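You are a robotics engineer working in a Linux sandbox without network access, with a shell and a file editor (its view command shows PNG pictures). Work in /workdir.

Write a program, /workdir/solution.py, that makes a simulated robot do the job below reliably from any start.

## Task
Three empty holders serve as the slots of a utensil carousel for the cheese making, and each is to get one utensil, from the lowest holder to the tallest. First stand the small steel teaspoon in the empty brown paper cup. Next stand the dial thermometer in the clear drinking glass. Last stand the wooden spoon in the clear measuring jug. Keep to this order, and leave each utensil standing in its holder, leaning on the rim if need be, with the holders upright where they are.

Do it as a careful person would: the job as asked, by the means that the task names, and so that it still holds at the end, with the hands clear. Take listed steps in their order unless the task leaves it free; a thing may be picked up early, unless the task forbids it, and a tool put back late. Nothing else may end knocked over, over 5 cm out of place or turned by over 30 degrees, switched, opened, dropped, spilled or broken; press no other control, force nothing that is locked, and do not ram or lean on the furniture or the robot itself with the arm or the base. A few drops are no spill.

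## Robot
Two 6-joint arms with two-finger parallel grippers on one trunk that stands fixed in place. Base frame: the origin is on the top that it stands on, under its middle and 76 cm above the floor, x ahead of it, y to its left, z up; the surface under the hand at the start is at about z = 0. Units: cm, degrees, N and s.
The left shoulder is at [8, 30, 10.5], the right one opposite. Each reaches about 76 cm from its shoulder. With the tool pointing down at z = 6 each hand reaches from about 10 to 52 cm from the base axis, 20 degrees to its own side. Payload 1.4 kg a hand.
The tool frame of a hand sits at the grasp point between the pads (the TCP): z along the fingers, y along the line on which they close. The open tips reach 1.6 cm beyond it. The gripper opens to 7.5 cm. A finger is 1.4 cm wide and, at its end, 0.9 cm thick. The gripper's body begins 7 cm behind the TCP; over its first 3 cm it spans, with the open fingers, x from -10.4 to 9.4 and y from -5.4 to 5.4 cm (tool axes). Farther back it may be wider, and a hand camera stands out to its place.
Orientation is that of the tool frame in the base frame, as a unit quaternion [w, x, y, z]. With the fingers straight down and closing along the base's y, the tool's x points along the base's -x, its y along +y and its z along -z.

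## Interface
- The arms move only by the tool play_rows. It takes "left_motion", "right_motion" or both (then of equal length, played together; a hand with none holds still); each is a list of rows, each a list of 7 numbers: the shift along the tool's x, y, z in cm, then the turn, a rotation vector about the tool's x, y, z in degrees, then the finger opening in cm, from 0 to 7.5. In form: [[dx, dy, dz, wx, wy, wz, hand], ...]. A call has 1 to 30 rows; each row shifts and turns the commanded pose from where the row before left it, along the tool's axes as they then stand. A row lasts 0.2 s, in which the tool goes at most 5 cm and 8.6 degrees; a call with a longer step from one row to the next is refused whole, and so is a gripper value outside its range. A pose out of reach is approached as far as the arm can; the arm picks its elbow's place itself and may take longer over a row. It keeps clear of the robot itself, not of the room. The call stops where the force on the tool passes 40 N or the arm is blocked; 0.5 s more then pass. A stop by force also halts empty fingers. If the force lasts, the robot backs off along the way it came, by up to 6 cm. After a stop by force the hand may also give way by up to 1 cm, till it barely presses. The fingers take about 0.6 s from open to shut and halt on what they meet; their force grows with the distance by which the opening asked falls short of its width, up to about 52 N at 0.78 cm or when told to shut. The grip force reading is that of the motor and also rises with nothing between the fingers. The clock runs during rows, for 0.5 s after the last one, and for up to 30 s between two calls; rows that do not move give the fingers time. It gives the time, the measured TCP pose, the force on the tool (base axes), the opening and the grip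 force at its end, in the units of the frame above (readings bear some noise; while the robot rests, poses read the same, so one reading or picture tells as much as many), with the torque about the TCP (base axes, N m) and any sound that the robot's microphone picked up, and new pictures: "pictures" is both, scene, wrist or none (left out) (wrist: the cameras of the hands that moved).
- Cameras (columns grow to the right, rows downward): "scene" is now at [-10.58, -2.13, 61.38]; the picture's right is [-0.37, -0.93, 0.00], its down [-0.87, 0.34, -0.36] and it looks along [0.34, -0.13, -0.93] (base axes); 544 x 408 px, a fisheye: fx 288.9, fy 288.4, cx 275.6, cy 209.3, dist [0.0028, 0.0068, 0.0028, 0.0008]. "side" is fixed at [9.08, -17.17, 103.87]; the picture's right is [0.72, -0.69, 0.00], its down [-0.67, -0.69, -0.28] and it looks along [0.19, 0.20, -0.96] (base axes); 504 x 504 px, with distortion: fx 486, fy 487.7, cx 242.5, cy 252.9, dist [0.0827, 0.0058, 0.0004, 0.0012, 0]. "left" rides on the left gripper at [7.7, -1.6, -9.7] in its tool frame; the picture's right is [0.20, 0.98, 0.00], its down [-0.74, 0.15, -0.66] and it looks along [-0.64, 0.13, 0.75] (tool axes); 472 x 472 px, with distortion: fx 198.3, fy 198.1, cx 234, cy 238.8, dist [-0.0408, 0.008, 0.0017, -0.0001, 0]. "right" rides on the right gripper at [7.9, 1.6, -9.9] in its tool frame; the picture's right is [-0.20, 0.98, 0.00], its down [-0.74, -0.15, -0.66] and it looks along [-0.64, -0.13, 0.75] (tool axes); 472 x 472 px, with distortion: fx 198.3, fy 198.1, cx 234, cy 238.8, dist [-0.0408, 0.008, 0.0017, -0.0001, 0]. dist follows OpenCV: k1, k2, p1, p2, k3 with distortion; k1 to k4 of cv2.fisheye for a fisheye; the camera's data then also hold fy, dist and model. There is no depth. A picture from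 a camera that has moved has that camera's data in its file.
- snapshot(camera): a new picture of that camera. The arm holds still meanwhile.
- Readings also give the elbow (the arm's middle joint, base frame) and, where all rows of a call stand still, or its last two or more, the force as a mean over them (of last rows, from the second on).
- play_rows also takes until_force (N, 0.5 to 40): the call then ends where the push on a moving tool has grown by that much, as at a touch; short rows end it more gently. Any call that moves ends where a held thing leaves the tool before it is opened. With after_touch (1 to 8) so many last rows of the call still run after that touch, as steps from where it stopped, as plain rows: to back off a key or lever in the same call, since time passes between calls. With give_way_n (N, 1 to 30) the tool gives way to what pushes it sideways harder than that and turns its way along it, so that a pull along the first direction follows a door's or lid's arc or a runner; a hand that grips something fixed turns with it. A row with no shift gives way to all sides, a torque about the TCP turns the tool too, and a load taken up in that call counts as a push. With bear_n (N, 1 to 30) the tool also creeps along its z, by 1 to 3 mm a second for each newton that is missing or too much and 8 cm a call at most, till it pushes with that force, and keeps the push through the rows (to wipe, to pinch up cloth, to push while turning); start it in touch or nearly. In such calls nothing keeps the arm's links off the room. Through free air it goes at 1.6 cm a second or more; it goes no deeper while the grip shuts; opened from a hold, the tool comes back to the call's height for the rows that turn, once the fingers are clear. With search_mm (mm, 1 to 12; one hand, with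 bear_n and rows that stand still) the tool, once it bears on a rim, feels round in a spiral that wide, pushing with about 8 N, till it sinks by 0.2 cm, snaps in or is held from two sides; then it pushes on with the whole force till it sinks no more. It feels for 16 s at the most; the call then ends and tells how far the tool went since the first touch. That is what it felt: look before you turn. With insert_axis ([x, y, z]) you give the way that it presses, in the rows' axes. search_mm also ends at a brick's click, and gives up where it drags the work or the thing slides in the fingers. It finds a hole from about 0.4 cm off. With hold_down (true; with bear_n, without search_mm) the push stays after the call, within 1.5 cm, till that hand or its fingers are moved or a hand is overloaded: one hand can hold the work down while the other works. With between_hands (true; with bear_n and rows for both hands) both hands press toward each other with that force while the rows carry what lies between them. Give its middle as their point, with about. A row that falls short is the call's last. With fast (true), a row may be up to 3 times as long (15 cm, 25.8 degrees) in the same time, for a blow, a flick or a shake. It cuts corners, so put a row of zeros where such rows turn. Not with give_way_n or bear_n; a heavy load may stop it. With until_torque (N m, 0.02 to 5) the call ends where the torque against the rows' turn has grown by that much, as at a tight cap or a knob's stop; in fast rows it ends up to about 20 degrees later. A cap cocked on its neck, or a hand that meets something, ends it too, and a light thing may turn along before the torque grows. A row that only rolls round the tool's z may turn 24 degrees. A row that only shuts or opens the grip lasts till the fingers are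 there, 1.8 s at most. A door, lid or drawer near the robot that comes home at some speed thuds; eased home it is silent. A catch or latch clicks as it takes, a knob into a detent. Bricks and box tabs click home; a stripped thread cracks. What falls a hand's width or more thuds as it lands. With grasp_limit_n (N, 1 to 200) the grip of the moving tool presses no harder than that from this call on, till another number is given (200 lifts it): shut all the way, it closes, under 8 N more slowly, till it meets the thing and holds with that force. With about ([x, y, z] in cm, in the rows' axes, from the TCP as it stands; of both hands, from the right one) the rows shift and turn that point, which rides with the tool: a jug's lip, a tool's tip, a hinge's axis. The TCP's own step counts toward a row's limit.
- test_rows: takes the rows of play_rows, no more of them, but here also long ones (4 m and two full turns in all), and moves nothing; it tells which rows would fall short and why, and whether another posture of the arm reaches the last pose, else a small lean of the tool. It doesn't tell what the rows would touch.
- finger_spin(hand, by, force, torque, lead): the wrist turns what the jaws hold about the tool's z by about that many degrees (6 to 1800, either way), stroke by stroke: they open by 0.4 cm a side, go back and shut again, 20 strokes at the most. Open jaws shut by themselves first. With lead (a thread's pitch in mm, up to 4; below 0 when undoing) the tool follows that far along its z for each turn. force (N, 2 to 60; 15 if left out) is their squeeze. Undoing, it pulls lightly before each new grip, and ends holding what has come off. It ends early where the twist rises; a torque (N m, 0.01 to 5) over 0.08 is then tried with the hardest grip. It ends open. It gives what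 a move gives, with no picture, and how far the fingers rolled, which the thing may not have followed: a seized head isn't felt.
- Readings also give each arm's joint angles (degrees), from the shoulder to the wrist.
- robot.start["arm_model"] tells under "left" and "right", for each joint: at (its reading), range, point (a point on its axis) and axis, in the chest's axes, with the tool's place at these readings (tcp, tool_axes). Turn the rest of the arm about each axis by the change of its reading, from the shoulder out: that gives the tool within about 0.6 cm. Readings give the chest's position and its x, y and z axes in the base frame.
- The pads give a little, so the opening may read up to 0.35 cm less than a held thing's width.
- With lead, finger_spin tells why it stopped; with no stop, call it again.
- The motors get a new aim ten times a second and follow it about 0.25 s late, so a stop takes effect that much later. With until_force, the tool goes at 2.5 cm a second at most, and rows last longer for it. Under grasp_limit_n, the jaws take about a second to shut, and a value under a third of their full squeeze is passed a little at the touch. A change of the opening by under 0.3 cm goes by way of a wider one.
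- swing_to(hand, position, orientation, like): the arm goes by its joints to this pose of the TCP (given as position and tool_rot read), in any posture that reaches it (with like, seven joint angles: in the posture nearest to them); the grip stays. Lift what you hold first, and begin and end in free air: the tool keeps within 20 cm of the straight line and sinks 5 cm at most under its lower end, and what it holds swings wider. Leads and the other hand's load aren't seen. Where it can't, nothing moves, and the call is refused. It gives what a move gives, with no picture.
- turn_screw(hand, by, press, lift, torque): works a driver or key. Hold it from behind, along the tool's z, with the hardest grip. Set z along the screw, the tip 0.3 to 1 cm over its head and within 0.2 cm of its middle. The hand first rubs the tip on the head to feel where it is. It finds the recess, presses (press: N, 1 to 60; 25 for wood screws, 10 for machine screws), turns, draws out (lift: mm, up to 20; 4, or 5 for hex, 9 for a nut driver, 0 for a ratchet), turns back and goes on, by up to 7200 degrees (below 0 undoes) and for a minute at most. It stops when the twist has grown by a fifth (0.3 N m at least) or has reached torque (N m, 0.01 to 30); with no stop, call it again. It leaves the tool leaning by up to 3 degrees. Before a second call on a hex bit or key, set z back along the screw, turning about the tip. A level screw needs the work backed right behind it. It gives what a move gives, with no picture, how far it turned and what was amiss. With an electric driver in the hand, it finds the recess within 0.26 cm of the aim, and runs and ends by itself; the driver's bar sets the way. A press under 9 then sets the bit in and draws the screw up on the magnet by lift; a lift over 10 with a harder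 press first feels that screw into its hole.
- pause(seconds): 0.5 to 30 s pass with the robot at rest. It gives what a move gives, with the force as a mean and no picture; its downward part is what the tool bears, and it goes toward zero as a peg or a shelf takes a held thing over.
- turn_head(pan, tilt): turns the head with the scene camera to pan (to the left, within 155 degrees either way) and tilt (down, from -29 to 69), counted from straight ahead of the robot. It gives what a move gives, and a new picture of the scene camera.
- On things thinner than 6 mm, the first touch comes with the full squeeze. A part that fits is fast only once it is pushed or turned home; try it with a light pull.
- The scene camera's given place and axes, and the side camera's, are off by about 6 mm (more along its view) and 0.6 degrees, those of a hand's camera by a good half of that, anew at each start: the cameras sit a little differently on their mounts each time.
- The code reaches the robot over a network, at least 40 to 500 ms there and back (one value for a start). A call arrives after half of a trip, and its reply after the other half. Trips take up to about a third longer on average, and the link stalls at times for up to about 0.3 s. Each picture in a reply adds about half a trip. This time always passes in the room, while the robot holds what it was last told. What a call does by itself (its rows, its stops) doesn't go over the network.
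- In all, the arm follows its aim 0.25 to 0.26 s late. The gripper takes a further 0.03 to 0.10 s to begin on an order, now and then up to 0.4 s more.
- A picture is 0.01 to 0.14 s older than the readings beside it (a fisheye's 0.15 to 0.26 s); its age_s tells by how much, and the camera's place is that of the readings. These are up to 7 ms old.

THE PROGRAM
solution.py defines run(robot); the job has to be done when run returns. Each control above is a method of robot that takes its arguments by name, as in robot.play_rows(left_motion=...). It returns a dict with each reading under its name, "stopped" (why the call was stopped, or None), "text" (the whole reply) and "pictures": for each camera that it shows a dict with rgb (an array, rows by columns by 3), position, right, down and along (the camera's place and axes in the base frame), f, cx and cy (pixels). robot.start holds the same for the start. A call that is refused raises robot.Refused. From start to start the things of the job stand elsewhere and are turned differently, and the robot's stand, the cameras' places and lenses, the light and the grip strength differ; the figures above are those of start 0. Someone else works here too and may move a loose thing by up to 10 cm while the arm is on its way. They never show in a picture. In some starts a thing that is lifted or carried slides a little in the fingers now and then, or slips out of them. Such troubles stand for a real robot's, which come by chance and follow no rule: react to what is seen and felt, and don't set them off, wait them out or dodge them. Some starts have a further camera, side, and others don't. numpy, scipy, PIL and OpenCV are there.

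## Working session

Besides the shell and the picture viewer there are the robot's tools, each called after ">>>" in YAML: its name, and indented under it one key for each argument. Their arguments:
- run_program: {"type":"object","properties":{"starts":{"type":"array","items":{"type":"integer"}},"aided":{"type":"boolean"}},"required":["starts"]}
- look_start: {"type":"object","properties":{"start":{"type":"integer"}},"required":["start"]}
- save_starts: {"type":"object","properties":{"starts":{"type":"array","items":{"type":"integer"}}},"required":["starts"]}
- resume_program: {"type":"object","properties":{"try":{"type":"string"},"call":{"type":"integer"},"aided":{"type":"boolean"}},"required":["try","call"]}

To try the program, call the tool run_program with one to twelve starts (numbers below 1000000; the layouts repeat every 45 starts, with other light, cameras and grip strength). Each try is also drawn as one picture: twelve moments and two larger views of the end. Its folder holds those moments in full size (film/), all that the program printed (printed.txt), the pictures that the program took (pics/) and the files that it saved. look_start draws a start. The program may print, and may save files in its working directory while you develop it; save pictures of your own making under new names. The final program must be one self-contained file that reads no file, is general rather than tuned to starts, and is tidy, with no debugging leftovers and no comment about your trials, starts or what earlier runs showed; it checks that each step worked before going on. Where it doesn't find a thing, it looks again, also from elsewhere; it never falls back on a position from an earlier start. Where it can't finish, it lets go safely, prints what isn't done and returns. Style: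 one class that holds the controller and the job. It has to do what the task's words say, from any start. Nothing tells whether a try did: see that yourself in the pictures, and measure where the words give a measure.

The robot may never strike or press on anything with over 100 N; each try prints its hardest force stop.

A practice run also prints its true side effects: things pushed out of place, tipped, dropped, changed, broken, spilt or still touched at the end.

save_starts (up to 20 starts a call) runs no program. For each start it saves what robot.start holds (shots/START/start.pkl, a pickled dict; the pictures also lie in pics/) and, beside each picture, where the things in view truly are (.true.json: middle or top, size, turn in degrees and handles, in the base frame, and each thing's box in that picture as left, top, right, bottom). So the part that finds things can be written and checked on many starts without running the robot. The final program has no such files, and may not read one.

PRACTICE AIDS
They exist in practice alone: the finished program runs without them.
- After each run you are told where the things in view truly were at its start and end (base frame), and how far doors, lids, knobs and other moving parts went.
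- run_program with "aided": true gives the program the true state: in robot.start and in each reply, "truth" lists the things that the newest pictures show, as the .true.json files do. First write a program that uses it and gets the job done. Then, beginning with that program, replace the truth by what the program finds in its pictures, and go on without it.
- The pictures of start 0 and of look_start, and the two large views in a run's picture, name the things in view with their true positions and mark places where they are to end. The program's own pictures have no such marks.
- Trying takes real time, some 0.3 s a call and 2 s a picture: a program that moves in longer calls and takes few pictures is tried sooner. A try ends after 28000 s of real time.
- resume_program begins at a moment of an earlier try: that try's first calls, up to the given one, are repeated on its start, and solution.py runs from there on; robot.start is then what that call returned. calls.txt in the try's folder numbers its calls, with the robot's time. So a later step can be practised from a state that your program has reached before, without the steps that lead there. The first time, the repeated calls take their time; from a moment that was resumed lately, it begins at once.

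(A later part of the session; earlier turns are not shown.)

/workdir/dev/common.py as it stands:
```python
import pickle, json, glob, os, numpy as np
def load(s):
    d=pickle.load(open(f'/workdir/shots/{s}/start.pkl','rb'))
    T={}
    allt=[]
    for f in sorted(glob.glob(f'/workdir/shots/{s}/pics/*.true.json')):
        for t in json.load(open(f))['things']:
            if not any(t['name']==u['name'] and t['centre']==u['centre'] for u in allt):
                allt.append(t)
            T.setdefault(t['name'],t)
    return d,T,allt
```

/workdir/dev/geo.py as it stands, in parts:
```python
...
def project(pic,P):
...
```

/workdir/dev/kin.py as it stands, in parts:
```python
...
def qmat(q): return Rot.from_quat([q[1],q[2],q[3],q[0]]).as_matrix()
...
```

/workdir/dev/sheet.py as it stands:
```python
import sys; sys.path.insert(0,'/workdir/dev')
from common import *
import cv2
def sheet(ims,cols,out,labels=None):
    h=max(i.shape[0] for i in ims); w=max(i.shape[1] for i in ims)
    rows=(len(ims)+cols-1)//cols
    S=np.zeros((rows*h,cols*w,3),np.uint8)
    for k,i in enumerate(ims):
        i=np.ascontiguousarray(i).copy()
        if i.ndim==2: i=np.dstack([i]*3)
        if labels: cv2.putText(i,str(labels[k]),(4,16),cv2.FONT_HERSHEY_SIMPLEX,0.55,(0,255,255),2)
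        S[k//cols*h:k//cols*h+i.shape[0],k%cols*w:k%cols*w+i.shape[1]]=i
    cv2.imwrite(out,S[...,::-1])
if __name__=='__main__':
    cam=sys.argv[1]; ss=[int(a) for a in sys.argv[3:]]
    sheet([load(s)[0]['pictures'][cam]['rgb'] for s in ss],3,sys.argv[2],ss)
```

```bash
cd /workdir; ls runs/004_start0 runs/004_start0/*/; head -20 runs/004_start0/printed.txt; cat runs/004_start0/calls.txt | cut -c1-200 | head -8; cd dev; python3 -c "
from sheet import *
import glob
f=sorted(glob.glob('../runs/004_start0/pics/*.png'))
print(f)
ims=[cv2.imread(x)[...,::-1] for x in f if 'scene' in x or 'side' in x]
sheet(ims[-12:],4,'../view/a.png',[x[-14:] for x in f if 'scene' in x or 'side' in x][-12:])
"
```

```text
runs/004_start0:
calls.txt
film
film.png
log.pkl
pics
printed.txt
solution.py

runs/004_start0/film/:
00_0s.png
01_5s.png
02_11s.png
03_17s.png
04_21s.png
05_22s.png
06_30s.png
07_32s.png
08_36s.png
09_39s.png
10_41s.png
11_41s.png

runs/004_start0/pics/:
000_left.json
000_left.png
000_right.json
000_right.png
000_scene.json
000_scene.png
000_side.json
000_side.png
028_scene.json
028_scene.png
030_right.json
030_right.png
030_scene.json
030_scene.png
031_side.json
031_side.png
033_right.json
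033_right.png
033_scene.json
033_scene.png
034_side.json
034_side.png
036_right.json
036_right.png
036_scene.json
036_scene.png
037_side.json
037_side.png
039_right.json
039_right.png
039_scene.json
039_scene.png
040_side.json
040_side.png
042_right.json
042_right.png
042_scene.json
042_scene.png
043_side.json
043_side.png
045_right.json
045_right.png
045_scene.json
045_scene.png
046_side.json
046_side.png
048_right.json
048_right.png
048_scene.json
048_scene.png
049_side.json
049_side.png
zero 1.1 None [39.84, -29.78, 13.09] [0.002, 0.003, 1.0, 0.003] [0.2, 24.8, 0.0, 72.9, 82.1, 89.7, 0.5] [0.2, 0.1, 0.6] 7.5
zero 2.0 None [39.84, -29.78, 13.09] [0.002, 0.003, 1.0, 0.003] [0.2, 24.8, 0.0, 72.9, 82.1, 89.7, 0.5] [0.6, -1.1, -0.6] 7.5
up 2.8 None [39.75, -29.83, 15.51] [0.004, 0.003, 1.0, 0.003] [0.1, 25.2, 0.0, 66.6, 87.6, 89.7, 0.5] [-3.2, -0.3, -2.2] 7.5
small up 3.6 None [39.72, -29.78, 15.62] [0.004, 0.003, 1.0, 0.003] [0.2, 25.3, 0.0, 66.4, 87.8, 89.7, 0.5] [-5.2, -0.3, -3.0] 7.5
small up 4.4 None [39.75, -29.79, 15.67] [0.005, 0.003, 1.0, 0.003] [0.2, 25.2, 0.0, 66.3, 87.9, 89.7, 0.5] [-1.4, -0.3, 0.1] 7.5
small up 5.2 None [39.63, -29.77, 15.72] [0.007, 0.003, 1.0, 0.002] [0.2, 24.6, 0.0, 66.9, 87.6, 89.8, 0.6] [4.6, 0.3, 2.1] 7.5
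small down 6.0 None [39.68, -29.79, 15.8] [0.008, 0.003, 1.0, 0.003] [0.2, 24.8, 0.0, 66.6, 87.8, 89.7, 0.5] [-1.0, 0.0, 0.1] 7.5
small down 6.7 None [39.68, -29.81, 15.42] [0.006, 0.003, 1.0, 0.003] [0.1, 24.8, 0.0, 67.5, 87.0, 89.7, 0.5] [0.9, 0.2, 0.3] 7.5
small down 7.5 None [39.7, -29.79, 15.12] [0.005, 0.003, 1.0, 0.003] [0.1, 24.7, 0.0, 68.3, 86.3, 89.7, 0.5] [1.8, 0.0, 1.5] 7.5
small side 8.3 None [39.65, -29.53, 15.1] [0.005, 0.001, 1.0, 0.003] [0.6, 24.7, 0.0, 68.4, 86.3, 89.7, 0.7] [1.0, -1.0, 1.3] 7.5
small side 9.1 None [39.64, -29.23, 15.04] [0.004, 0.001, 1.0, 0.003] [1.0, 24.7, 0.0, 68.6, 86.2, 89.7, 1.1] [4.0, -0.7, 1.4] 7.5
small side 9.9 None [39.66, -28.96, 15.01] [0.004, 0.001, 1.0, 0.003] [1.4, 24.7, 0.0, 68.6, 86.2, 89.7, 1.5] [-0.4, -0.3, -0.7] 7.5
zero 10.8 None [39.88, 29.74, 13.16] [0.002, -0.002, 1.0, -0.003] [0.2, 24.9, 0.0, 72.6, 82.3, 89.7, 0.5] [-0.3, 0.4, -0.3] 7.47
zero 11.8 None [39.88, 29.74, 13.16] [0.002, -0.002, 1.0, -0.003] [0.2, 24.9, 0.0, 72.6, 82.3, 89.7, 0.5] [-0.2, 0.2, 1.0] 7.47
up 12.6 None [39.93, 29.76, 15.41] [0.005, -0.003, 1.0, -0.003] [0.2, 25.5, 0.0, 66.4, 87.5, 89.7, 0.5] [3.2, 0.1, 1.6] 7.47
small up 13.4 None [39.89, 29.77, 15.55] [0.005, -0.003, 1.0, -0.003] [0.2, 25.5, 0.0, 66.1, 87.8, 89.7, 0.5] [1.6, -1.1, 0.7] 7.47
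small up 14.2 None [39.89, 29.79, 15.56] [0.005, -0.003, 1.0, -0.003] [0.2, 25.5, 0.0, 66.1, 87.8, 89.7, 0.5] [2.4, -0.7, 0.0] 7.47
small up 15.0 None [39.83, 29.77, 15.65] [0.004, -0.003, 1.0, -0.003] [0.2, 25.5, 0.0, 66.0, 88.0, 89.7, 0.5] [-1.5, -1.1, -2.3] 7.47
small down 15.7 None [39.78, 29.77, 15.55] [0.003, -0.003, 1.0, -0.003] [0.2, 25.4, 0.0, 66.3, 87.9, 89.7, 0.5] [2.2, 0.2, 2.4] 7.47
small down 16.5 None [39.75, 29.73, 15.26] [0.003, -0.002, 1.0, -0.003] [0.3, 25.3, 0.0, 67.1, 87.3, 89.7, 0.5] [2.7, -0.1, 2.1] 7.47
1 1.1 s play_rows
2 2.0 s play_rows
3 2.8 s play_rows
4 3.6 s play_rows
5 4.4 s play_rows
6 5.2 s play_rows
7 6.0 s play_rows
8 6.7 s play_rows
['../runs/004_start0/pics/000_left.png', '../runs/004_start0/pics/000_right.png', '../runs/004_start0/pics/000_scene.png', '../runs/004_start0/pics/000_side.png', '../runs/004_start0/pics/028_scene.png', '../runs/004_start0/pics/030_right.png', '../runs/004_start0/pics/030_scene.png', '../runs/004_start0/pics/031_side.png', '../runs/004_start0/pics/033_right.png', '../runs/004_start0/pics/033_scene.png', '../runs/004_start0/pics/034_side.png', '../runs/004_start0/pics/036_right.png', '../runs/004_start0/pics/036_scene.png', '../runs/004_start0/pics/037_side.png', '../runs/004_start0/pics/039_right.png', '../runs/004_start0/pics/039_scene.png', '../runs/004_start0/pics/040_side.png', '../runs/004_start0/pics/042_right.png', '../runs/004_start0/pics/042_scene.png', '../runs/004_start0/pics/043_side.png', '../runs/004_start0/pics/045_right.png', '../runs/004_start0/pics/045_scene.png', '../runs/004_start0/pics/046_side.png', '../runs/004_start0/pics/048_right.png', '../runs/004_start0/pics/048_scene.png', '../runs/004_start0/pics/049_side.png']
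```

View /workdir/view/a.png

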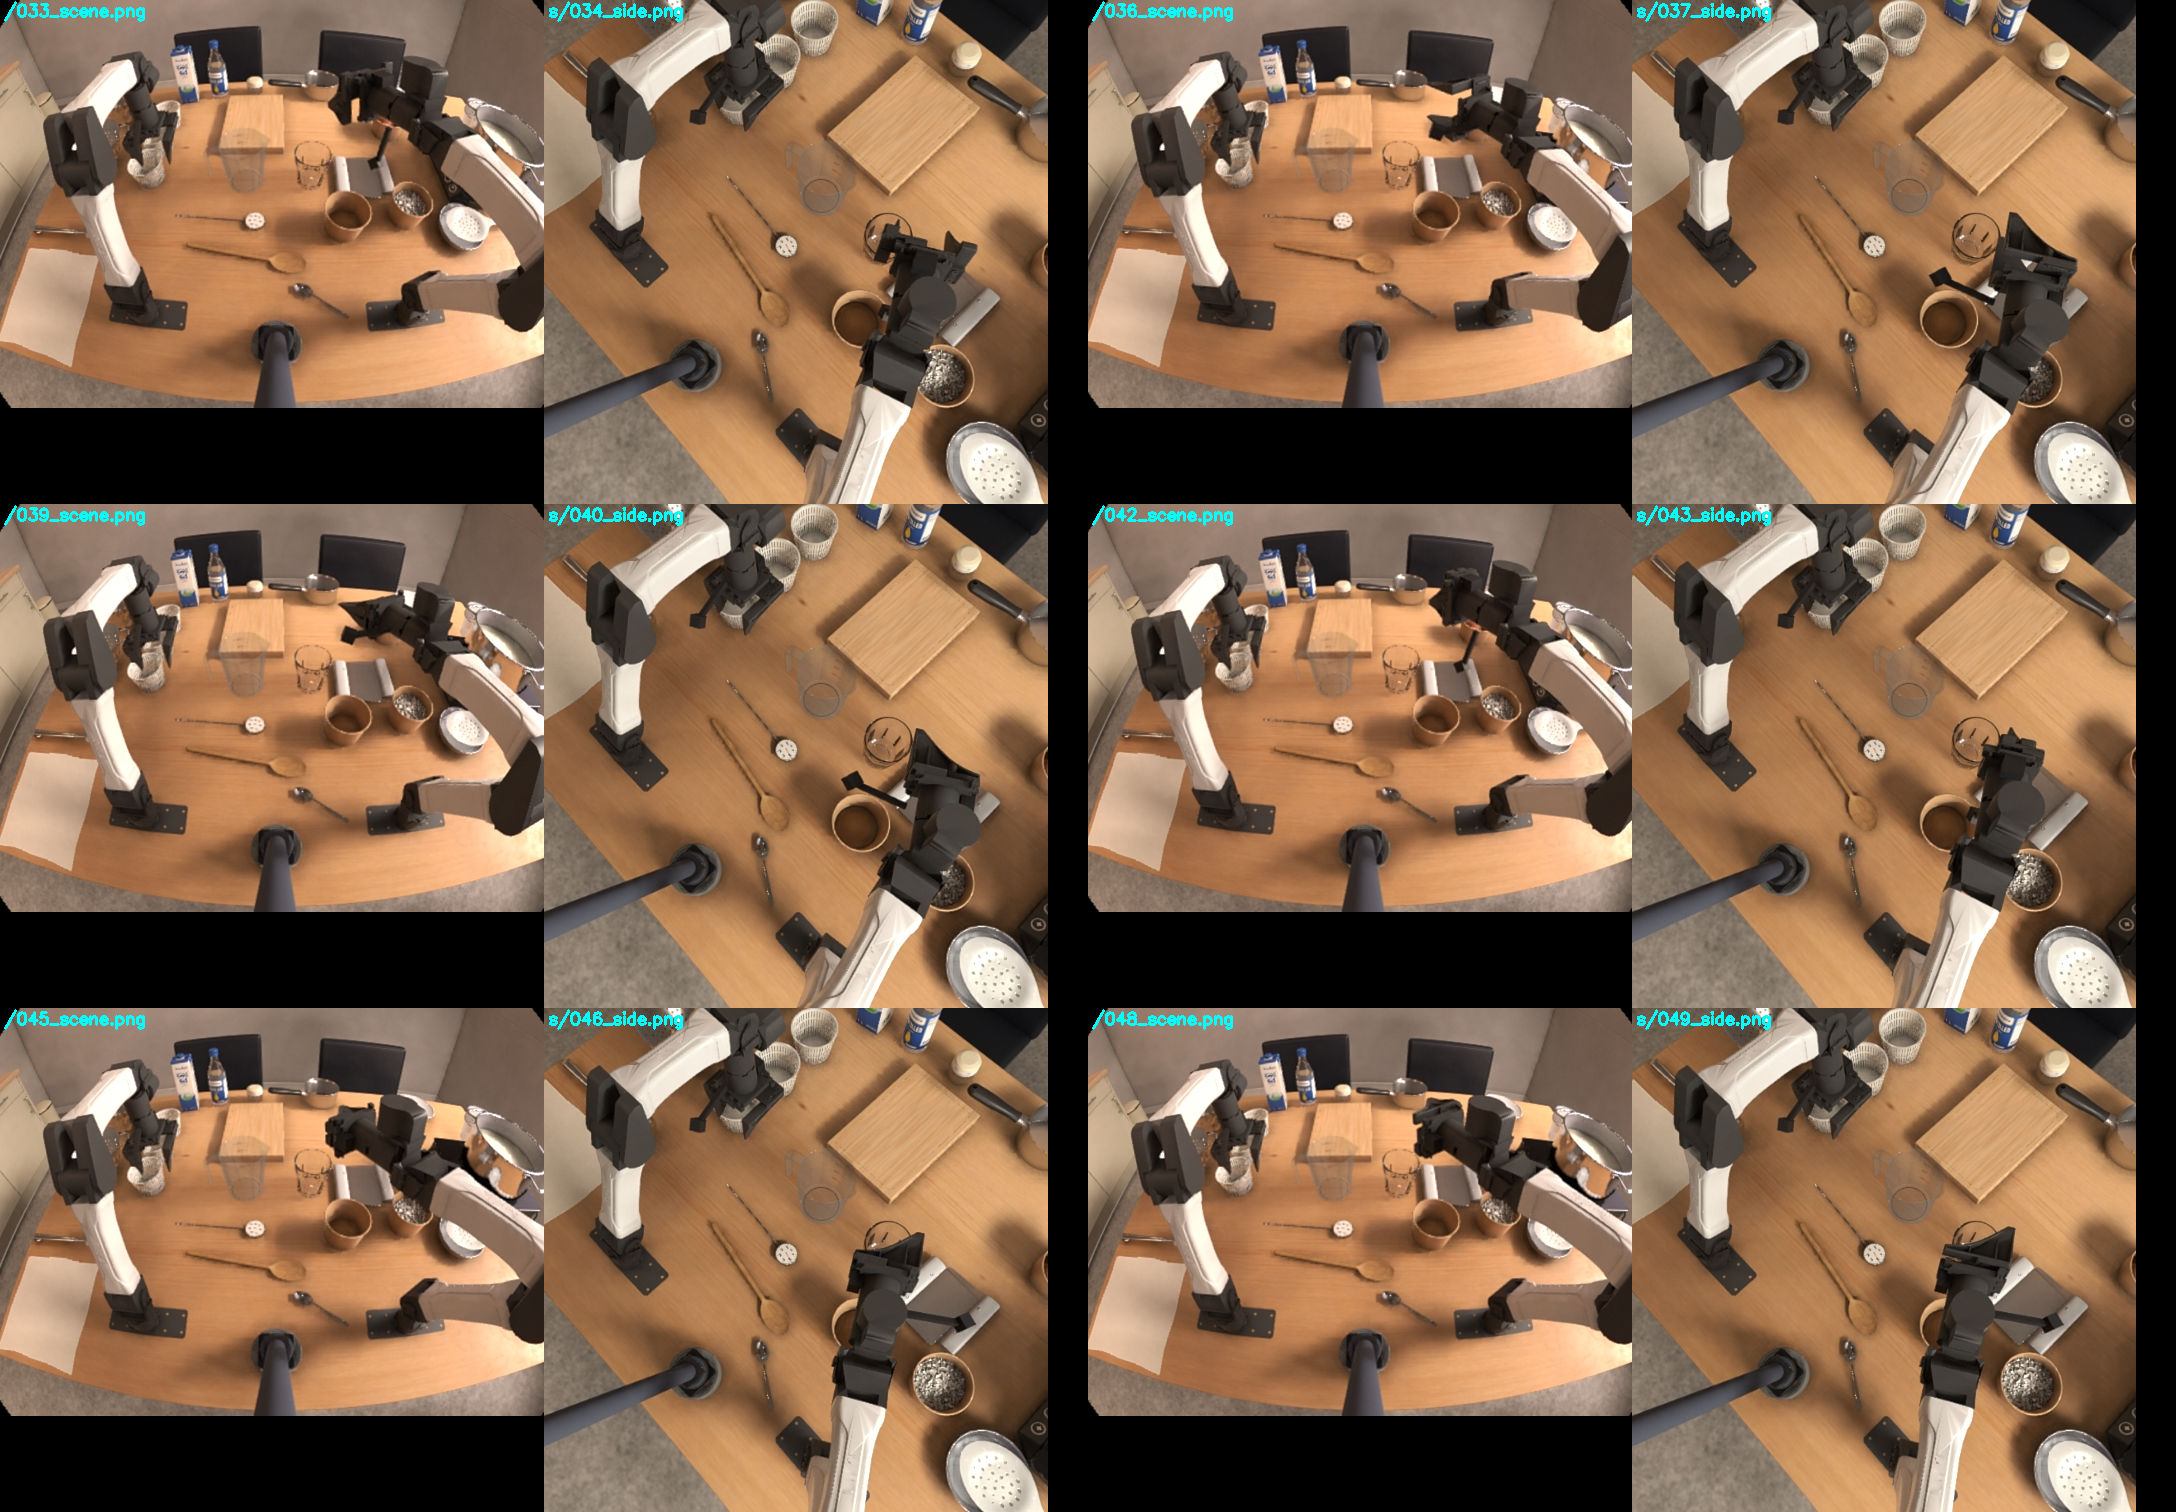

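```bash
cd /workdir/dev; cat > pnp.py <<'E'
from common import *; from geo import *; from kin import qmat
from scipy.optimize import least_squares
np.set_printoptions(precision=2,suppress=True,linewidth=200)
def corners(t):
    s=np.array(t['size'])/2
    c=np.array([[a,b,c] for a in(-1,1) for b in (-1,1) for c in (-1,1)])*s
    return Rot.from_euler('z',t['yaw'],degrees=True).apply(c)+t['centre']
def moved(pic,x):
    R=Rot.from_rotvec(x[:3],degrees=True).as_matrix()
    p=dict(pic); p['position']=pic['position']+x[3:]
    for k in('right','down','along'): p[k]=R@pic[k]
    return p
def solve(pic,things):
    th=[t for t in things if 'box' in t and t.get('tilt',0)==0 and 'size' in t]
    H,W=pic['rgb'].shape[:2]
    def res(x):
        p=moved(pic,x); r=[]
        for t in th:
            uv=project(p,corners(t)); b=np.array(t['box'])
            if (b<-60).any() or b[2]>W+60 or b[3]>H+60: continue
            r+=list(np.r_[uv.min(0),uv.max(0)]-b)
        return np.r_[r,x[3:]*0.1]
    o=least_squares(res,np.zeros(6),loss='soft_l1')
    return o.x,len(o.fun)//4-0,np.abs(o.fun).mean()
if __name__=='__main__':
  for s in range(0,16):
    d,T,A=load(s)
    for cam in ['scene','left','right']:
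        th=json.load(open(f'/workdir/shots/{s}/pics/000_{cam}.true.json'))['things']
        x,n,e=solve(d['pictures'][cam],th)
        print(s,cam,x,n,round(e,2))
E
python3 pnp.py; python3 -c "
from common import *; from kin import *
np.set_printoptions(precision=3,suppress=True)
d,T,A=load(0)
for h in ['left','right']:
    s=Arm(d,h); q=[0,0,0,0,90,0]
    R=np.eye(3); t=np.zeros(3)
    for i in range(6):
        print(h,i,R@s.pt[i]+t,R@s.ax[i])
        Ri=Rot.from_rotvec(s.ax[i]*np.radians(q[i]-s.at[i])).as_matrix()
        t=t+R@(s.pt[i]-Ri@s.pt[i]); R=R@Ri
"
```

```text
0 scene [-1.25 -2.01 -0.19 -3.64  2.03 -0.46] 12 6.03
0 left [ 20.66   1.19   3.17  -3.36 -13.82  10.34] 5 22.57
0 right [-6.13  5.02  8.95 -2.54 -0.23  9.16] 5 23.05
1 scene [ 0.79  0.12  1.12 -1.93 -2.48  1.97] 13 4.98
1 left [13.42 15.44  2.13  6.99 -7.61  9.03] 6 18.96
1 right [-2.05  2.74  2.2  -1.89  2.75  8.01] 6 25.51
2 scene [ 1.68  2.06  0.9  -0.14 -2.27  4.74] 13 4.47
2 left [ 2.46 19.93 -1.44  6.67  0.44 11.39] 6 23.68
2 right [-4.17 17.73  2.18  4.75  1.1   6.91] 6 18.93
3 scene [ 0.19  1.99  0.41  0.55 -0.54  4.39] 12 6.41
3 left [ 1.29 24.15 -2.46  9.99 -0.42 11.28] 6 29.23
3 right [ 7.28 10.44  2.67  1.4  -3.65  8.53] 6 21.9
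4 scene [-0.71  1.19 -0.9   0.05  0.53  0.94] 12 6.0
4 left [-20.55  -3.23   3.81  -4.86   3.78   4.25] 4 18.19
4 right [ 4.06 19.1  -2.56  7.4  -0.94 12.13] 5 26.7
5 scene [-1.25  3.15 -0.08  1.18  1.19  4.82] 13 4.96
5 left [ 3.02 23.13  6.34  7.1  -3.93 15.25] 6 25.7
5 right [-2.82 -0.51  0.13 -1.5   2.28  7.99] 6 23.91
6 scene [-2.3   0.38 -0.32 -1.25  2.79  1.74] 12 3.9
6 left [ -9.15   5.12 -11.83   1.     8.29   3.61] 5 13.68
6 right [ -5.47 -12.48   3.33  -9.53   3.13   6.86] 6 24.96
7 scene [ 2.09  4.51  0.79  3.94 -3.34  5.3 ] 12 4.7
7 left [ 1.07 22.62 -3.94  8.14  2.2  17.94] 6 22.28
7 right [ -0.74 -11.82   1.56  -8.68  -2.73   2.87] 5 17.87
8 scene [ 1.62  2.29  0.02  1.01 -0.82  4.95] 12 4.43
8 left [ 0.25 24.68 -4.85  7.22  0.64 17.38] 5 25.53
8 right [ 6.91 18.27  5.29  5.63 -6.27  8.46] 7 24.32
9 scene [ 0.71 -2.33  0.99 -3.13 -0.46 -0.15] 13 4.8
9 left [-3.46 26.62  3.07 10.56 -0.36 16.57] 5 22.95
9 right [-6.82  1.6  -3.25 -4.74  2.59  8.68] 5 24.47
10 scene [-1.52  2.06 -0.43  0.57  2.1   3.74] 12 6.12
10 left [ 2.01 30.56 -2.13 11.06 -1.82 20.84] 5 22.92
10 right [ 14.35  15.24   5.79   3.75 -11.81   8.43] 7 31.49
11 scene [-1.57 -0.78 -0.99 -2.61  1.94  1.16] 13 5.05
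11 left [  0.14  -2.37   0.98 -24.75 -11.29 -24.  ] 6 80127.33
11 right [-10.68   5.1    1.32   0.39   6.56   7.24] 6 20.14
12 scene [-0.53  0.36 -0.83  0.61  0.5   2.9 ] 13 5.04
12 left [ 1.57 29.33 -2.94 11.32 -2.95 14.35] 7 31.52
12 right [-0.32  2.66 -4.3  -0.58  1.99  6.96] 6 19.39
13 scene [-0.67  2.83 -0.14  1.18  0.23  2.39] 12 5.31
13 left [ 5.57  7.55  1.54 -3.38 -0.91  9.54] 6 20.41
13 right [-8.91  6.27  1.75  0.8   5.13  7.45] 6 20.33
14 scene [-2.6  -1.7  -0.36 -4.1   2.88  0.01] 12 6.48
14 left [ 1.39  8.75 -0.66 -6.31  4.72 12.91] 6 18.04
14 right [-3.46  0.01  2.02 -2.24  1.89  7.21] 6 23.47
15 scene [ 0.19  2.56 -0.4   0.07 -0.07  4.38] 11 3.73
15 left [-0.6  19.47 -3.4   1.71  7.9  16.9 ] 6 17.56
15 right [-5.86  1.64  4.41 -2.02  3.23  7.46] 6 21.45
left 0 [ 5.99 30.01  6.42] [ 0.  0. -1.]
left 1 [ 7.99  30.008 10.51 ] [0. 1. 0.]
left 2 [ 7.988 30.011 36.916] [ 0.  1. -0.]
left 3 [ 1.991 30.009 61.415] [ 0.  1. -0.]
left 4 [-1.961 30.015 68.82 ] [-1.  0.  0.]
left 5 [ 1.993 30.007 72.345] [-0.  0. -1.]
right 0 [  5.99 -29.99   6.42] [0. 0. 1.]
right 1 [  7.99  -29.986  10.51 ] [0. 1. 0.]
right 2 [  7.989 -29.991  36.913] [ 0.  1. -0.]
right 3 [  1.995 -29.988  61.413] [0. 1. 0.]
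right 4 [ -1.96  -29.99   68.807] [ 1. -0. -0.]
right 5 [  1.993 -29.994  72.343] [ 0. -0.  1.]
```

```bash
cd /workdir/dev; cat > v2.py <<'E'
from sheet import *; from geo import *; from kin import qmat
log=pickle.load(open('../runs/004_start0/log.pkl','rb'))
pairs=[(log[i][1],log[i+1][1]) for i in range(len(log)-1) if log[i][0].startswith('go')]
ims=[]
for k,ax in [(2,0),(3,0),(5,0),(1,1),(4,1)]:
    r,s=pairs[k]; p=np.array(r['right_position']); R=qmat(r['right_tool_rot']); pic=s['pictures']['side']
    a=np.arange(-16,14,0.1); z=np.arange(-34,5,0.1)
    P=p+a[None,:,None]*R[:,ax]+z[:,None,None]*R[:,2]
    uv=project(pic,P).astype(np.float32)
    im=cv2.remap(pic['rgb'],uv[...,0],uv[...,1],cv2.INTER_CUBIC)
    im=(255*(im/255.)**0.6).astype(np.uint8)
    for v in range(-15,15,5): cv2.line(im,(int((v+16)*10),0),(int((v+16)*10),400),(0,255,0) if v else (255,0,0),1)
    for v in range(-30,5,5): cv2.line(im,(0,int((v+34)*10)),(300,int((v+34)*10)),(0,255,0) if v else (255,0,0),1)
    ims.append(im); print((pic['position']-p)@R)
sheet(ims,5,'../view/a.png')
E
python3 v2.py
```

```text
[ 13.72385805  68.09132102 -41.42391365]
[ 13.84766434  68.12066936 -41.26775979]
[-14.24411017 -67.95725905 -41.3777823 ]
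[-67.7620618   13.83044353 -41.85263208]
[-68.04404221  14.52617049 -40.90397524]
```

View /workdir/view/a.png

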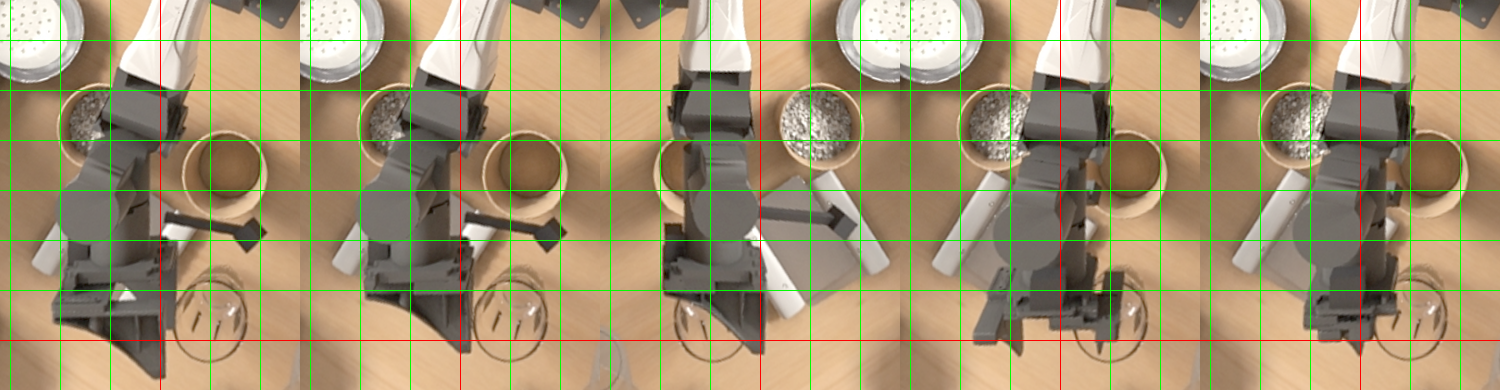

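```bash
cd /workdir/dev; python3 -c "
from sheet import *
ims=[cv2.imread(f'../runs/004_start0/pics/{k}_right.png')[...,::-1] for k in ['030','042','048']]
sheet(ims,3,'../view/a.png')"
```

```text
(no output)
```

View /workdir/view/a.png

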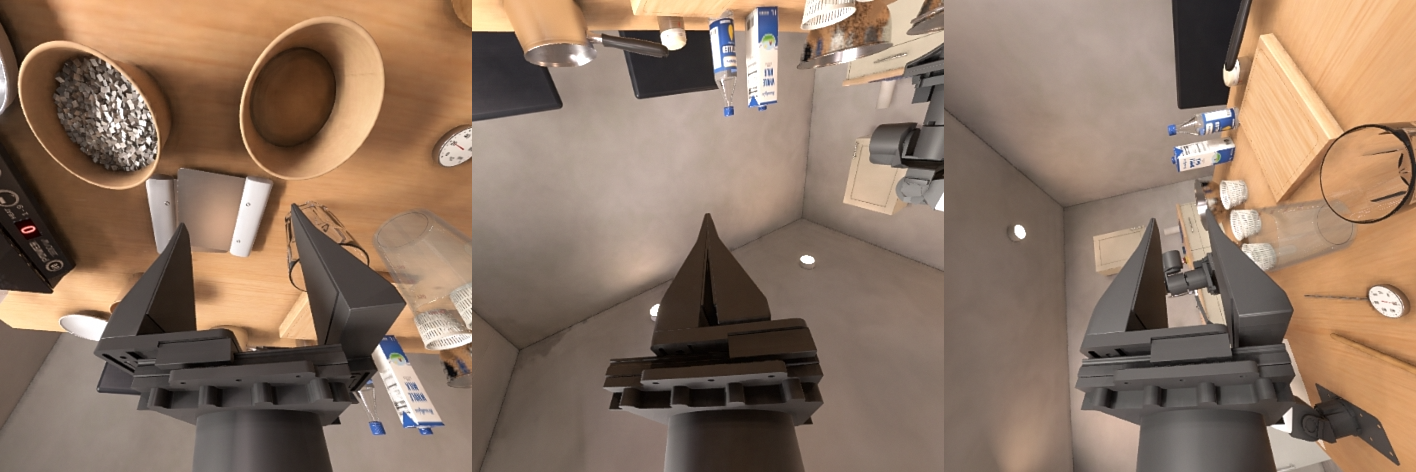

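```bash
cd /workdir/dev; cat > p_kin.py <<'E'
import numpy as np
from scipy.spatial.transform import Rotation

UP = np.array([0.0, 0.0, 1.0])
HANDS = ("left", "right")
FOOT = {"left": np.array([6.0, 30.0, 0.0]), "right": np.array([6.0, -30.0, 0.0])}
SENSE = {"left": np.array([-1, 1, 1, 1, -1, -1]), "right": np.ones(6)}
LIMITS = np.array([[-146, 146], [-86, 116], [20, 172], [-86, 86], [-78, 78], [-116, 116]])
SHOULDER = np.array([2.0, 10.5])
UPPER_ARM, FOREARM, FOREARM_SKEW, WRIST = 26.4, 25.22, -13.76, 7.4
WRIST_TO_TCP = np.array([4.4, 0.0, 16.63])


def turn(axis, degrees):
    """Rotation matrices about a coordinate axis (0, 1 or 2)."""
    angle = np.radians(np.asarray(degrees, float))
    i, j = (axis + 1) % 3, (axis + 2) % 3
    matrix = np.zeros(angle.shape + (3, 3))
    matrix[..., axis, axis] = 1
    matrix[..., i, i] = matrix[..., j, j] = np.cos(angle)
    matrix[..., j, i] = np.sin(angle)
    matrix[..., i, j] = -np.sin(angle)
    return matrix


def heading(degrees):
    return turn(2, degrees)[..., 0]


def forward(hand, q):
    """Joint centres from the shoulder to the TCP, the wrist's frame and the tool's frame."""
    q = np.asarray(q, float)
    plane = turn(2, q[..., 0])
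    upper = plane @ turn(1, q[..., 1])
    fore = plane @ turn(1, q[..., 1] + q[..., 2] + FOREARM_SKEW)
    wrist = plane @ turn(1, q[..., 1] + q[..., 2] + q[..., 3])
    tool = wrist @ turn(0, q[..., 4]) @ turn(2, q[..., 5])
    steps = [FOOT[hand] + SHOULDER[0] * plane[..., 0] + SHOULDER[1] * UP, UPPER_ARM * upper[..., 2],
             FOREARM * fore[..., 2], WRIST * wrist[..., 2], tool @ WRIST_TO_TCP]
    return np.cumsum(steps, axis=0), wrist, tool


def inverse(hand, position, tool):
    """Joint angles for tool poses, and how many degrees they keep from the nearest limit."""
    centre = position - tool @ WRIST_TO_TCP - FOOT[hand]
    yaw = np.degrees(np.arctan2(centre[..., 1], centre[..., 0]))
    local = turn(2, -yaw) @ tool
    pitch = (np.arctan2(local[..., 0, 2], local[..., 2, 2]) + np.pi / 4) % (2 * np.pi) - np.pi / 4
    swing = -np.arcsin(np.clip(local[..., 1, 2], -1, 1))
    roll = np.arctan2(local[..., 1, 0], local[..., 1, 1])
    out = np.hypot(centre[..., 0], centre[..., 1]) - WRIST * np.sin(pitch) - SHOULDER[0]
    up = centre[..., 2] - WRIST * np.cos(pitch) - SHOULDER[1]
    cosine = (out ** 2 + up ** 2 - UPPER_ARM ** 2 - FOREARM ** 2) / (2 * UPPER_ARM * FOREARM)
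    bend = np.arccos(np.clip(cosine, -1, 1))
    lift = np.arctan2(out, up) - np.arctan2(FOREARM * np.sin(bend), UPPER_ARM + FOREARM * np.cos(bend))
    elbow = bend - np.radians(FOREARM_SKEW)
    q = np.stack([yaw, *np.degrees([lift, elbow, pitch - lift - elbow, swing, roll])], -1)
    return q, np.minimum(q - LIMITS[:, 0], LIMITS[:, 1] - q).min(-1)
E
cat > feas.py <<'E'
from common import *; from p_kin import *
np.set_printoptions(precision=1,suppress=True,linewidth=200)
q=np.array([10,20,80,50,20,-40.]); J,w,R=forward('right',q); print(inverse('right',J[-1],R))
d,T,A=load(17); 
for h in HANDS:
    r=np.array(d[h+'_joint angles'])[[0,1,3,4,5,6]]-[0,0,0,0,90,0]; J,w,R=forward(h,r*SENSE[h]); print(J[-1],d[h+'_position'],J[1],d[h+'_elbow'],R.round(2)[0])
JOBS=[('teaspoon','paper cup',14,11.3,38,8),('dial thermometer','drinking glass',24.5,17.5,22,11.2),('wooden spoon','measuring jug',29.9,21,20,14.5)]
def frame(u,roll):
    # x along u, y horizontal, z 'down' side
    y=np.cross(u,UP); y/=np.linalg.norm(y,axis=-1,keepdims=True); z=np.cross(u,y)
    return np.stack([u,y,z],-1)@turn(0,roll)
for s in range(45):
    d,T,A=load(s); o=f'{s:2d}'
    for un,hn,L,g,lean,H in JOBS:
        e=heading(T[un]['yaw']); tip=np.array(T[un]['centre'])*[1,1,0]+e*L/2+0.5*UP
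        hc=np.array(T[hn]['centre'])*[1,1,0]+1.5*UP
        o+=' |'
        for h in HANDS:
            for side in (1,-1):
                best=''
                for tau in ([20,10,0] if side>0 else [30,20,10,0]):
                    G=turn(1,tau)@turn(2,0 if side>0 else 180)   # tool in utensil frame
                    off=np.array([-g,0,0])-1.3*G[:,2]
                    F=frame(e,0); p=tip+F@off; R=F@G
                    m=min(inverse(h,p,R)[1],inverse(h,p+5*UP,R)[1])
                    if m<0: continue
                    az,ro=np.meshgrid(np.arange(0,360,10),[-30,-15,0,15,30])
                    u=heading(az)*np.sin(np.radians(lean))-UP*np.cos(np.radians(lean))
                    F=frame(u,ro); p=hc+F@off; R=F@G
                    m2=np.minimum(inverse(h,p,R)[1],inverse(h,p+(H+1)*UP,R)[1])
                    if (m2>0).any(): best=f'{tau:2d}/{(m2>0).sum():3d}'; break
                    best='g    -'
                o+=f' {h[0]}{"+" if side>0 else "-"}{best:6s}' if best else ' '*9
    print(o)
E
python3 feas.py
```

```text
(array([ 10.,  20.,  80.,  50.,  20., -40.]), np.float64(35.99999999999998))
[38.8 22.  13.3] [38.83, 21.96, 13.32] [18.7 27.3 34.5] [18.58, 27.27, 34.49] [-1.  0.  0.]
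[ 39.9 -29.8  13.1] [39.91, -29.78, 13.09] [ 19.1 -30.   34.4] [19.17, -29.76, 34.41] [-1.  0.  0.]
 0 | l+ 0/ 53                   r-30/ 20 | l+ 0/ 36                   r-30/  2 | l+10/ 22 l-10/  2                  
 1 |                   r+20/ 75 r-30/ 21 | l+10/ 25 l-10/  3          r-30/  4 | l+ 0/ 41                   r-g    -
 2 |                   r+20/ 75          | l+g    -                   r-20/  1 | l+ 0/ 34                   r-g    -
 3 |                   r+20/ 76 r-30/ 21 | l+g    - l-10/  1                   | l+10/ 10 l- 0/  2          r-g    -
 4 |                   r+20/ 76          |          l-20/  1                   |          l-10/  3                  
 5 |          l-30/  4 r+20/ 72          | l+10/ 11 l-10/  2                   | l+10/ 11 l-10/  2                  
 6 |                   r+20/ 76 r-30/ 20 | l+g    - l-10/  2                   | l+10/  8 l-10/  2                  
 7 |          l-30/  1 r+20/ 77          | l+10/  6 l-10/  1                   | l+10/  8          r+g    - r-g    -
 8 |                            r-30/ 20 | l+g    - l-g    -                   | l+ 0/ 62          r+g    - r-g    -
 9 | l+10/ 11 l-30/  3 r+20/ 77          | l+ 0/ 37                   r-30/  2 | l+10/ 23 l-20/  2                  
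10 | l+ 0/ 21                   r-30/ 20 | l+g    - l-g    -                   | l+ 0/ 30          r+g    - r-g    -
11 |                            r-30/ 20 | l+ 0/ 37 l- 0/  1 r+ 0/ 55          | l+10/ 10 l-10/  2 r+g    - r-g    -
12 |          l-30/  4 r+20/ 72 r-30/ 20 | l+ 0/ 30 l-g    -                   | l+10/  6 l- 0/  2                  
13 | l+10/ 17 l- 0/  9 r+20/ 72          | l+ 0/ 22 l-g    -                   | l+10/ 24                   r-g    -
14 | l+20/ 10 l-30/  4 r+20/ 72          | l+10/  5 l-10/  1                   |          l-10/  2          r-g    -
15 | l+20/ 10 l-10/  9 r+20/ 72          | l+10/  5 l- 0/  1                   | l+g    - l-10/  2          r-g    -
16 |          l-30/  4 r+20/ 72 r-30/ 20 | l+10/ 11 l-20/  1                   | l+10/ 24 l-10/  2          r-g    -
17 |          l-30/  4 r+20/ 72          | l+ 0/ 36 l- 0/  1                   | l+g    - l-10/  1                  
18 |                   r+20/ 75 r-30/ 21 | l+10/  6 l-g    -          r-30/  2 | l+10/ 13                   r-g    -
19 | l+10/ 14 l-30/  4 r+10/ 78          |          l-g    -                   | l+20/  6          r+g    - r-g    -
20 | l+ 0/ 48                   r-30/ 20 | l+10/ 31 l-10/  2          r-g    - | l+10/  9                   r-g    -
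21 |                   r+20/ 78          |          l-g    - r+10/ 49 r- 0/  6 | l+ 0/ 12 l-g    -          r-g    -
22 | l+ 0/ 41          r+20/ 76 r-30/ 22 |          l- 0/  1                   | l+10/ 21                   r-g    -
23 |                   r+20/ 78 r- 0/ 24 |          l-g    - r+10/ 53 r- 0/  6 |                   r+ 0/  1 r-g    -
24 |          l-30/  4 r+20/ 77          | l+ 0/ 29 l- 0/  1                   | l+10/ 33 l-10/  2                  
25 |                   r+20/ 79 r-30/ 18 |          l-30/  2 r+ 0/ 64          | l+20/ 11 l-10/  3 r+g    - r-g    -
26 |          l-30/ 21 r+ 0/ 63          | l+20/ 47 l-30/  3                   | l+20/ 10 l-10/  4                  
27 |          l-g    - r+20/ 75 r-30/ 21 |          l-g    - r+ 0/ 53          |          l-10/  1                  
28 |                   r+20/ 76          |          l-30/  1                   | l+20/ 10                   r-g    -
29 | l+20/ 10 l-30/  4 r+20/ 72          | l+ 0/ 34 l-g    -                   | l+10/ 24          r+g    - r-g    -
30 | l+20/ 78 l-20/ 25                   | l+10/ 49 l- 0/  6                   | l+ 0/  9                           
31 | l+20/ 78 l- 0/ 24          r-g    - | l+10/ 44 l- 0/  5                   | l+g    - l-g    -                  
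32 |                   r+20/ 73          | l+ 0/ 36 l- 0/  1                   | l+10/  8                   r-g    -
33 |          l-g    - r+20/ 75 r-30/ 21 |          l-g    - r+ 0/ 49          | l+20/  3                   r-g    -
34 | l+20/ 59 l-30/ 15 r+20/ 74          | l+ 0/ 19 l-g    -                   | l+ 0/ 41 l- 0/  1          r-g    -
35 |          l-30/  4 r+20/ 76          |          l- 0/  2                   | l+10/ 40 l-10/  3                  
36 |                            r-30/ 20 | l+10/  6 l- 0/  1                   | l+10/  9 l- 0/  2                  
37 |                            r-30/ 21 |          l-g    - r+ 0/ 48          |          l- 0/  1 r+g    -         
38 | l+20/ 11 l-30/  6 r+20/ 77 r-30/ 18 |          l-g    -          r-20/  1 | l+10/ 35          r+g    - r-g    -
39 |          l- 0/  2 r+20/ 75 r-30/ 21 |          l-g    - r+ 0/ 56          | l+ 0/ 40                   r-g    -
40 | l+ 0/ 71                   r-30/ 17 | l+20/  6                            | l+10/ 23                           
41 |          l-20/  3 r+20/ 74 r-20/ 24 | l+g    - l-g    -                   | l+10/ 11 l-10/  1                  
42 | l+20/ 74                   r-30/  2 | l+20/ 10 l-20/  3                   | l+ 0/ 20 l-g    -                  
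43 |          l-20/  3 r+20/ 74 r-30/ 20 | l+g    - l-g    -                   | l+10/ 11                   r-g    -
44 |                   r+20/ 78 r-20/ 25 |          l-g    - r+ 0/ 46          | l+g    - l-10/  2 r+ 0/ 12 r-g    -
```

```bash
cd /workdir/dev; cat > p_model.py <<'E'


# Utensils run from the working end (which goes into the holder) to the top end.
# outline: (distance from the working end, half width); grips: (distance, cost of choosing it).
UTENSILS = {
    "teaspoon": dict(
        length=14.0, thickness=0.8, lean=(30, 38), opening=3.4,
        outline=[(0, 0.3), (0.7, 1.0), (2.2, 1.45), (3.8, 1.1), (4.7, 0.3), (14, 0.5)],
        grips=[(11.5, 0.0), (9.5, 1.5), (7.0, 3.0)]),
    "dial thermometer": dict(
        length=24.5, thickness=0.45, lean=(14, 21), opening=3.4,
        outline=[(0, 0.2), (19.3, 0.25), (20.3, 1.9), (22, 2.5), (23.7, 1.9), (24.5, 0.4)],
        grips=[(17.3, 0.0), (15.0, 1.5), (12.5, 3.0)]),
    "wooden spoon": dict(
        length=29.9, thickness=1.2, lean=(10, 17), opening=4.0,
        outline=[(0, 0.4), (1.2, 1.7), (4, 2.4), (6.8, 1.7), (8.6, 0.6), (29.9, 0.6)],
        grips=[(23.5, 0.0), (26.0, 0.5), (20.5, 0.5), (16.0, 1.5), (12.5, 2.0)]),
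}
# Holders are cones; floor is the height of the inner bottom.
HOLDERS = {
    "paper cup": dict(height=8.0, rim=5.5, foot=4.5, floor=1.0),
    "drinking glass": dict(height=11.2, rim=4.6, foot=3.3, floor=1.5),
    "measuring jug": dict(height=14.5, rim=5.9, foot=4.3, floor=0.7),
}
STEPS = [("teaspoon", "paper cup"), ("dial thermometer", "drinking glass"), ("wooden spoon", "measuring jug")]
LYING_HEIGHT = 0.5
FINGER = np.array([[0, 0.4, 1.0, 0.6], [0, 0.6, -0.3, 0.9], [-0.6, 0.9, -1.9, 1.4], [-1, 1.5, -4, 1.9],
                   [-3.7, 1.3, -3.8, 1.6], [-6, 1.2, -5.1, 1.6], [-8.6, 1.0, -5.9, 1.6]])
PALM = np.array([[x, y, -7.7, 2.5] for x in (-8, -4.6, -1.2) for y in (-2.6, 2.6)] + [[-4.4, 0, -12, 3.3]])
CAMERA = np.array([[7.8, 1.6, -9.8, 2.1], [4.3, 1.0, -10.8, 1.2], [1.2, 0.5, -11.7, 1.3]])
TIP_BALLS = 6


def unit(vector):
    return vector / np.linalg.norm(vector, axis=-1, keepdims=True)


def utensil_frame(direction, roll=0.0):
    """Axes of a utensil: x towards its working end, z through its underside."""
    across = unit(np.cross(direction, UP))
    return np.stack([direction, across, np.cross(direction, across)], -1) @ turn(0, roll)


def utensil_balls(name, step=1.2):
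    """Balls (x, y, z, radius) that cover a utensil in its own frame, the working end at the origin."""
    spec = UTENSILS[name]
    along = np.linspace(0.3, spec["length"] - 0.3, int(spec["length"] / step) + 1)
    half = np.interp(along, *np.transpose(spec["outline"]))
    radius = np.minimum(half, 0.7)
    return np.array([[-a, side * (h - r), 0, r] for a, h, r in zip(along, half, radius)
                     for side in ((-1, 1) if h > r else (0,))])


def grip_of(distance, tilt, side):
    """The tool's place and axes in the utensil's frame; side says which way the tool's x points."""
    axes = turn(1, tilt) @ turn(2, 0 if side > 0 else 180)
    reach = (1.6 + 0.7 * abs(np.tan(np.radians(tilt)))) - LYING_HEIGHT / np.cos(np.radians(tilt))
    return np.array([-distance, 0, 0]) - reach * axes[:, 2], axes


def hand_balls(hand, opening):
    """Balls that cover the gripper in the tool's frame, the fingertips first."""
    finger = FINGER + [0, opening / 2, 0, 0]
    both = np.stack([finger, finger * [1, -1, 1, 1]], 1).reshape(-1, 4)
    return np.vstack([both, PALM, CAMERA * [1, SENSE[hand][0], 1, 1]])


def arm_balls(hand, q, carried):
    """Centres and radii of the balls carried in the tool's frame, followed by those of the arm's links."""
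    (shoulder, elbow, knuckle, wrist, tcp), wrist_axes, tool = forward(hand, q)
    links = [(wrist, 4.0), (wrist - 4.3 * wrist_axes[..., 0], 3.8), (knuckle, 4.7), (elbow, 6.5)]
    links += [(elbow + part * (knuckle - elbow), 4.6) for part in (0.25, 0.5, 0.75)]
    links += [(shoulder + part * (elbow - shoulder), 4.6) for part in (0.3, 0.55, 0.8)]
    centres = np.concatenate([tcp[..., None, :] + carried[:, :3] @ np.swapaxes(tool, -1, -2),
                              np.stack([centre for centre, _ in links], -2)], -2)
    return centres, np.r_[carried[:, 3], [radius for _, radius in links]]


def cone_points(centre, foot, rim, height, step=0.8):
    """Points on the wall of an upright cone."""
    ring = heading(np.linspace(0, 360, int(2 * np.pi * rim / step), endpoint=False))
    rise = np.linspace(0, 1, int(height / step) + 2)[:, None, None]
    return (np.r_[centre[:2], 0] + (foot + (rim - foot) * rise) * ring + height * rise * UP).reshape(-1, 3)


def ball_points(centres, radii):
    """Points on the surfaces of balls."""
    directions = unit(np.array([d for d in np.ndindex(3, 3, 3) if d != (1, 1, 1)]) - 1.0)
    return (centres[:, None] + radii[:, None, None] * directions).reshape(-1, 3)


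def jug_handle(centre, yaw):
    """Points along the jug's handle, which reaches out at the top and hangs down."""
    out, height = np.transpose([(6, 13), (7.5, 13.2), (9, 13), (10, 12), (10.2, 10), (10.2, 8), (10.2, 6), (10.2, 4.5)])
    return np.r_[centre[:2], 0] + out[:, None] * heading(yaw) + height[:, None] * UP


def stand_points():
    """Points on the head's mast and on the feet of both arms."""
    origin = np.zeros(2)
    points = [cone_points(origin, 2.6, 2.6, 70, 1.5), cone_points(origin, 5.5, 4, 6),
              ball_points(np.array([[-7.0, 0, 63]]), np.array([11.0]))]
    plate = np.mgrid[-3.6:3.7:1.2, -10:10.1:1.25, 1.5:1.6].reshape(3, -1).T
    for foot in FOOT.values():
        points += [foot + plate, cone_points(foot, 4.2, 5.5, 14, 1.2)]
    return np.vstack(points)
E
cat > v3.py <<'E'
from sheet import *; from geo import *
exec(open('p_kin.py').read()+open('p_model.py').read())
log=pickle.load(open('../runs/004_start0/log.pkl','rb'))
pairs=[(log[i][1],log[i+1][1]) for i in range(len(log)-1) if log[i][0].startswith('go')]
ims=[]
for k,cam in [(0,'scene'),(2,'scene'),(0,'side'),(2,'side')]:
    r,s=pairs[k]; pic=(s if cam=='side' else r)['pictures'][cam]
    im=cv2.resize((255*(pic['rgb']/255.)**0.6).astype(np.uint8),None,fx=1.5,fy=1.5)
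    for h in HANDS:
        q=(np.array(r[h+'_joint angles'])[[0,1,3,4,5,6]]-[0,0,0,0,90,0])*SENSE[h]
        C,Rr=arm_balls(h,q,hand_balls(h,r[h+'_grip_width']))
        for c,rr in zip(C,Rr):
            u=project(pic,c); e=project(pic,c+rr*unit(np.cross(c-pic['position'],[0.3,1,0.1])))
            cv2.circle(im,tuple((u*1.5).astype(int)),int(np.linalg.norm(e-u)*1.5),(0,255,0),1)
    for u in project(pic,stand_points()[::3]): cv2.circle(im,tuple((u*1.5).astype(int)),0,(255,0,0),1)
    ims.append(im[:600] if cam=='scene' else im[156:])
sheet(ims,2,'../view/a.png')
E
python3 v3.py
```

```text
(no output)
```

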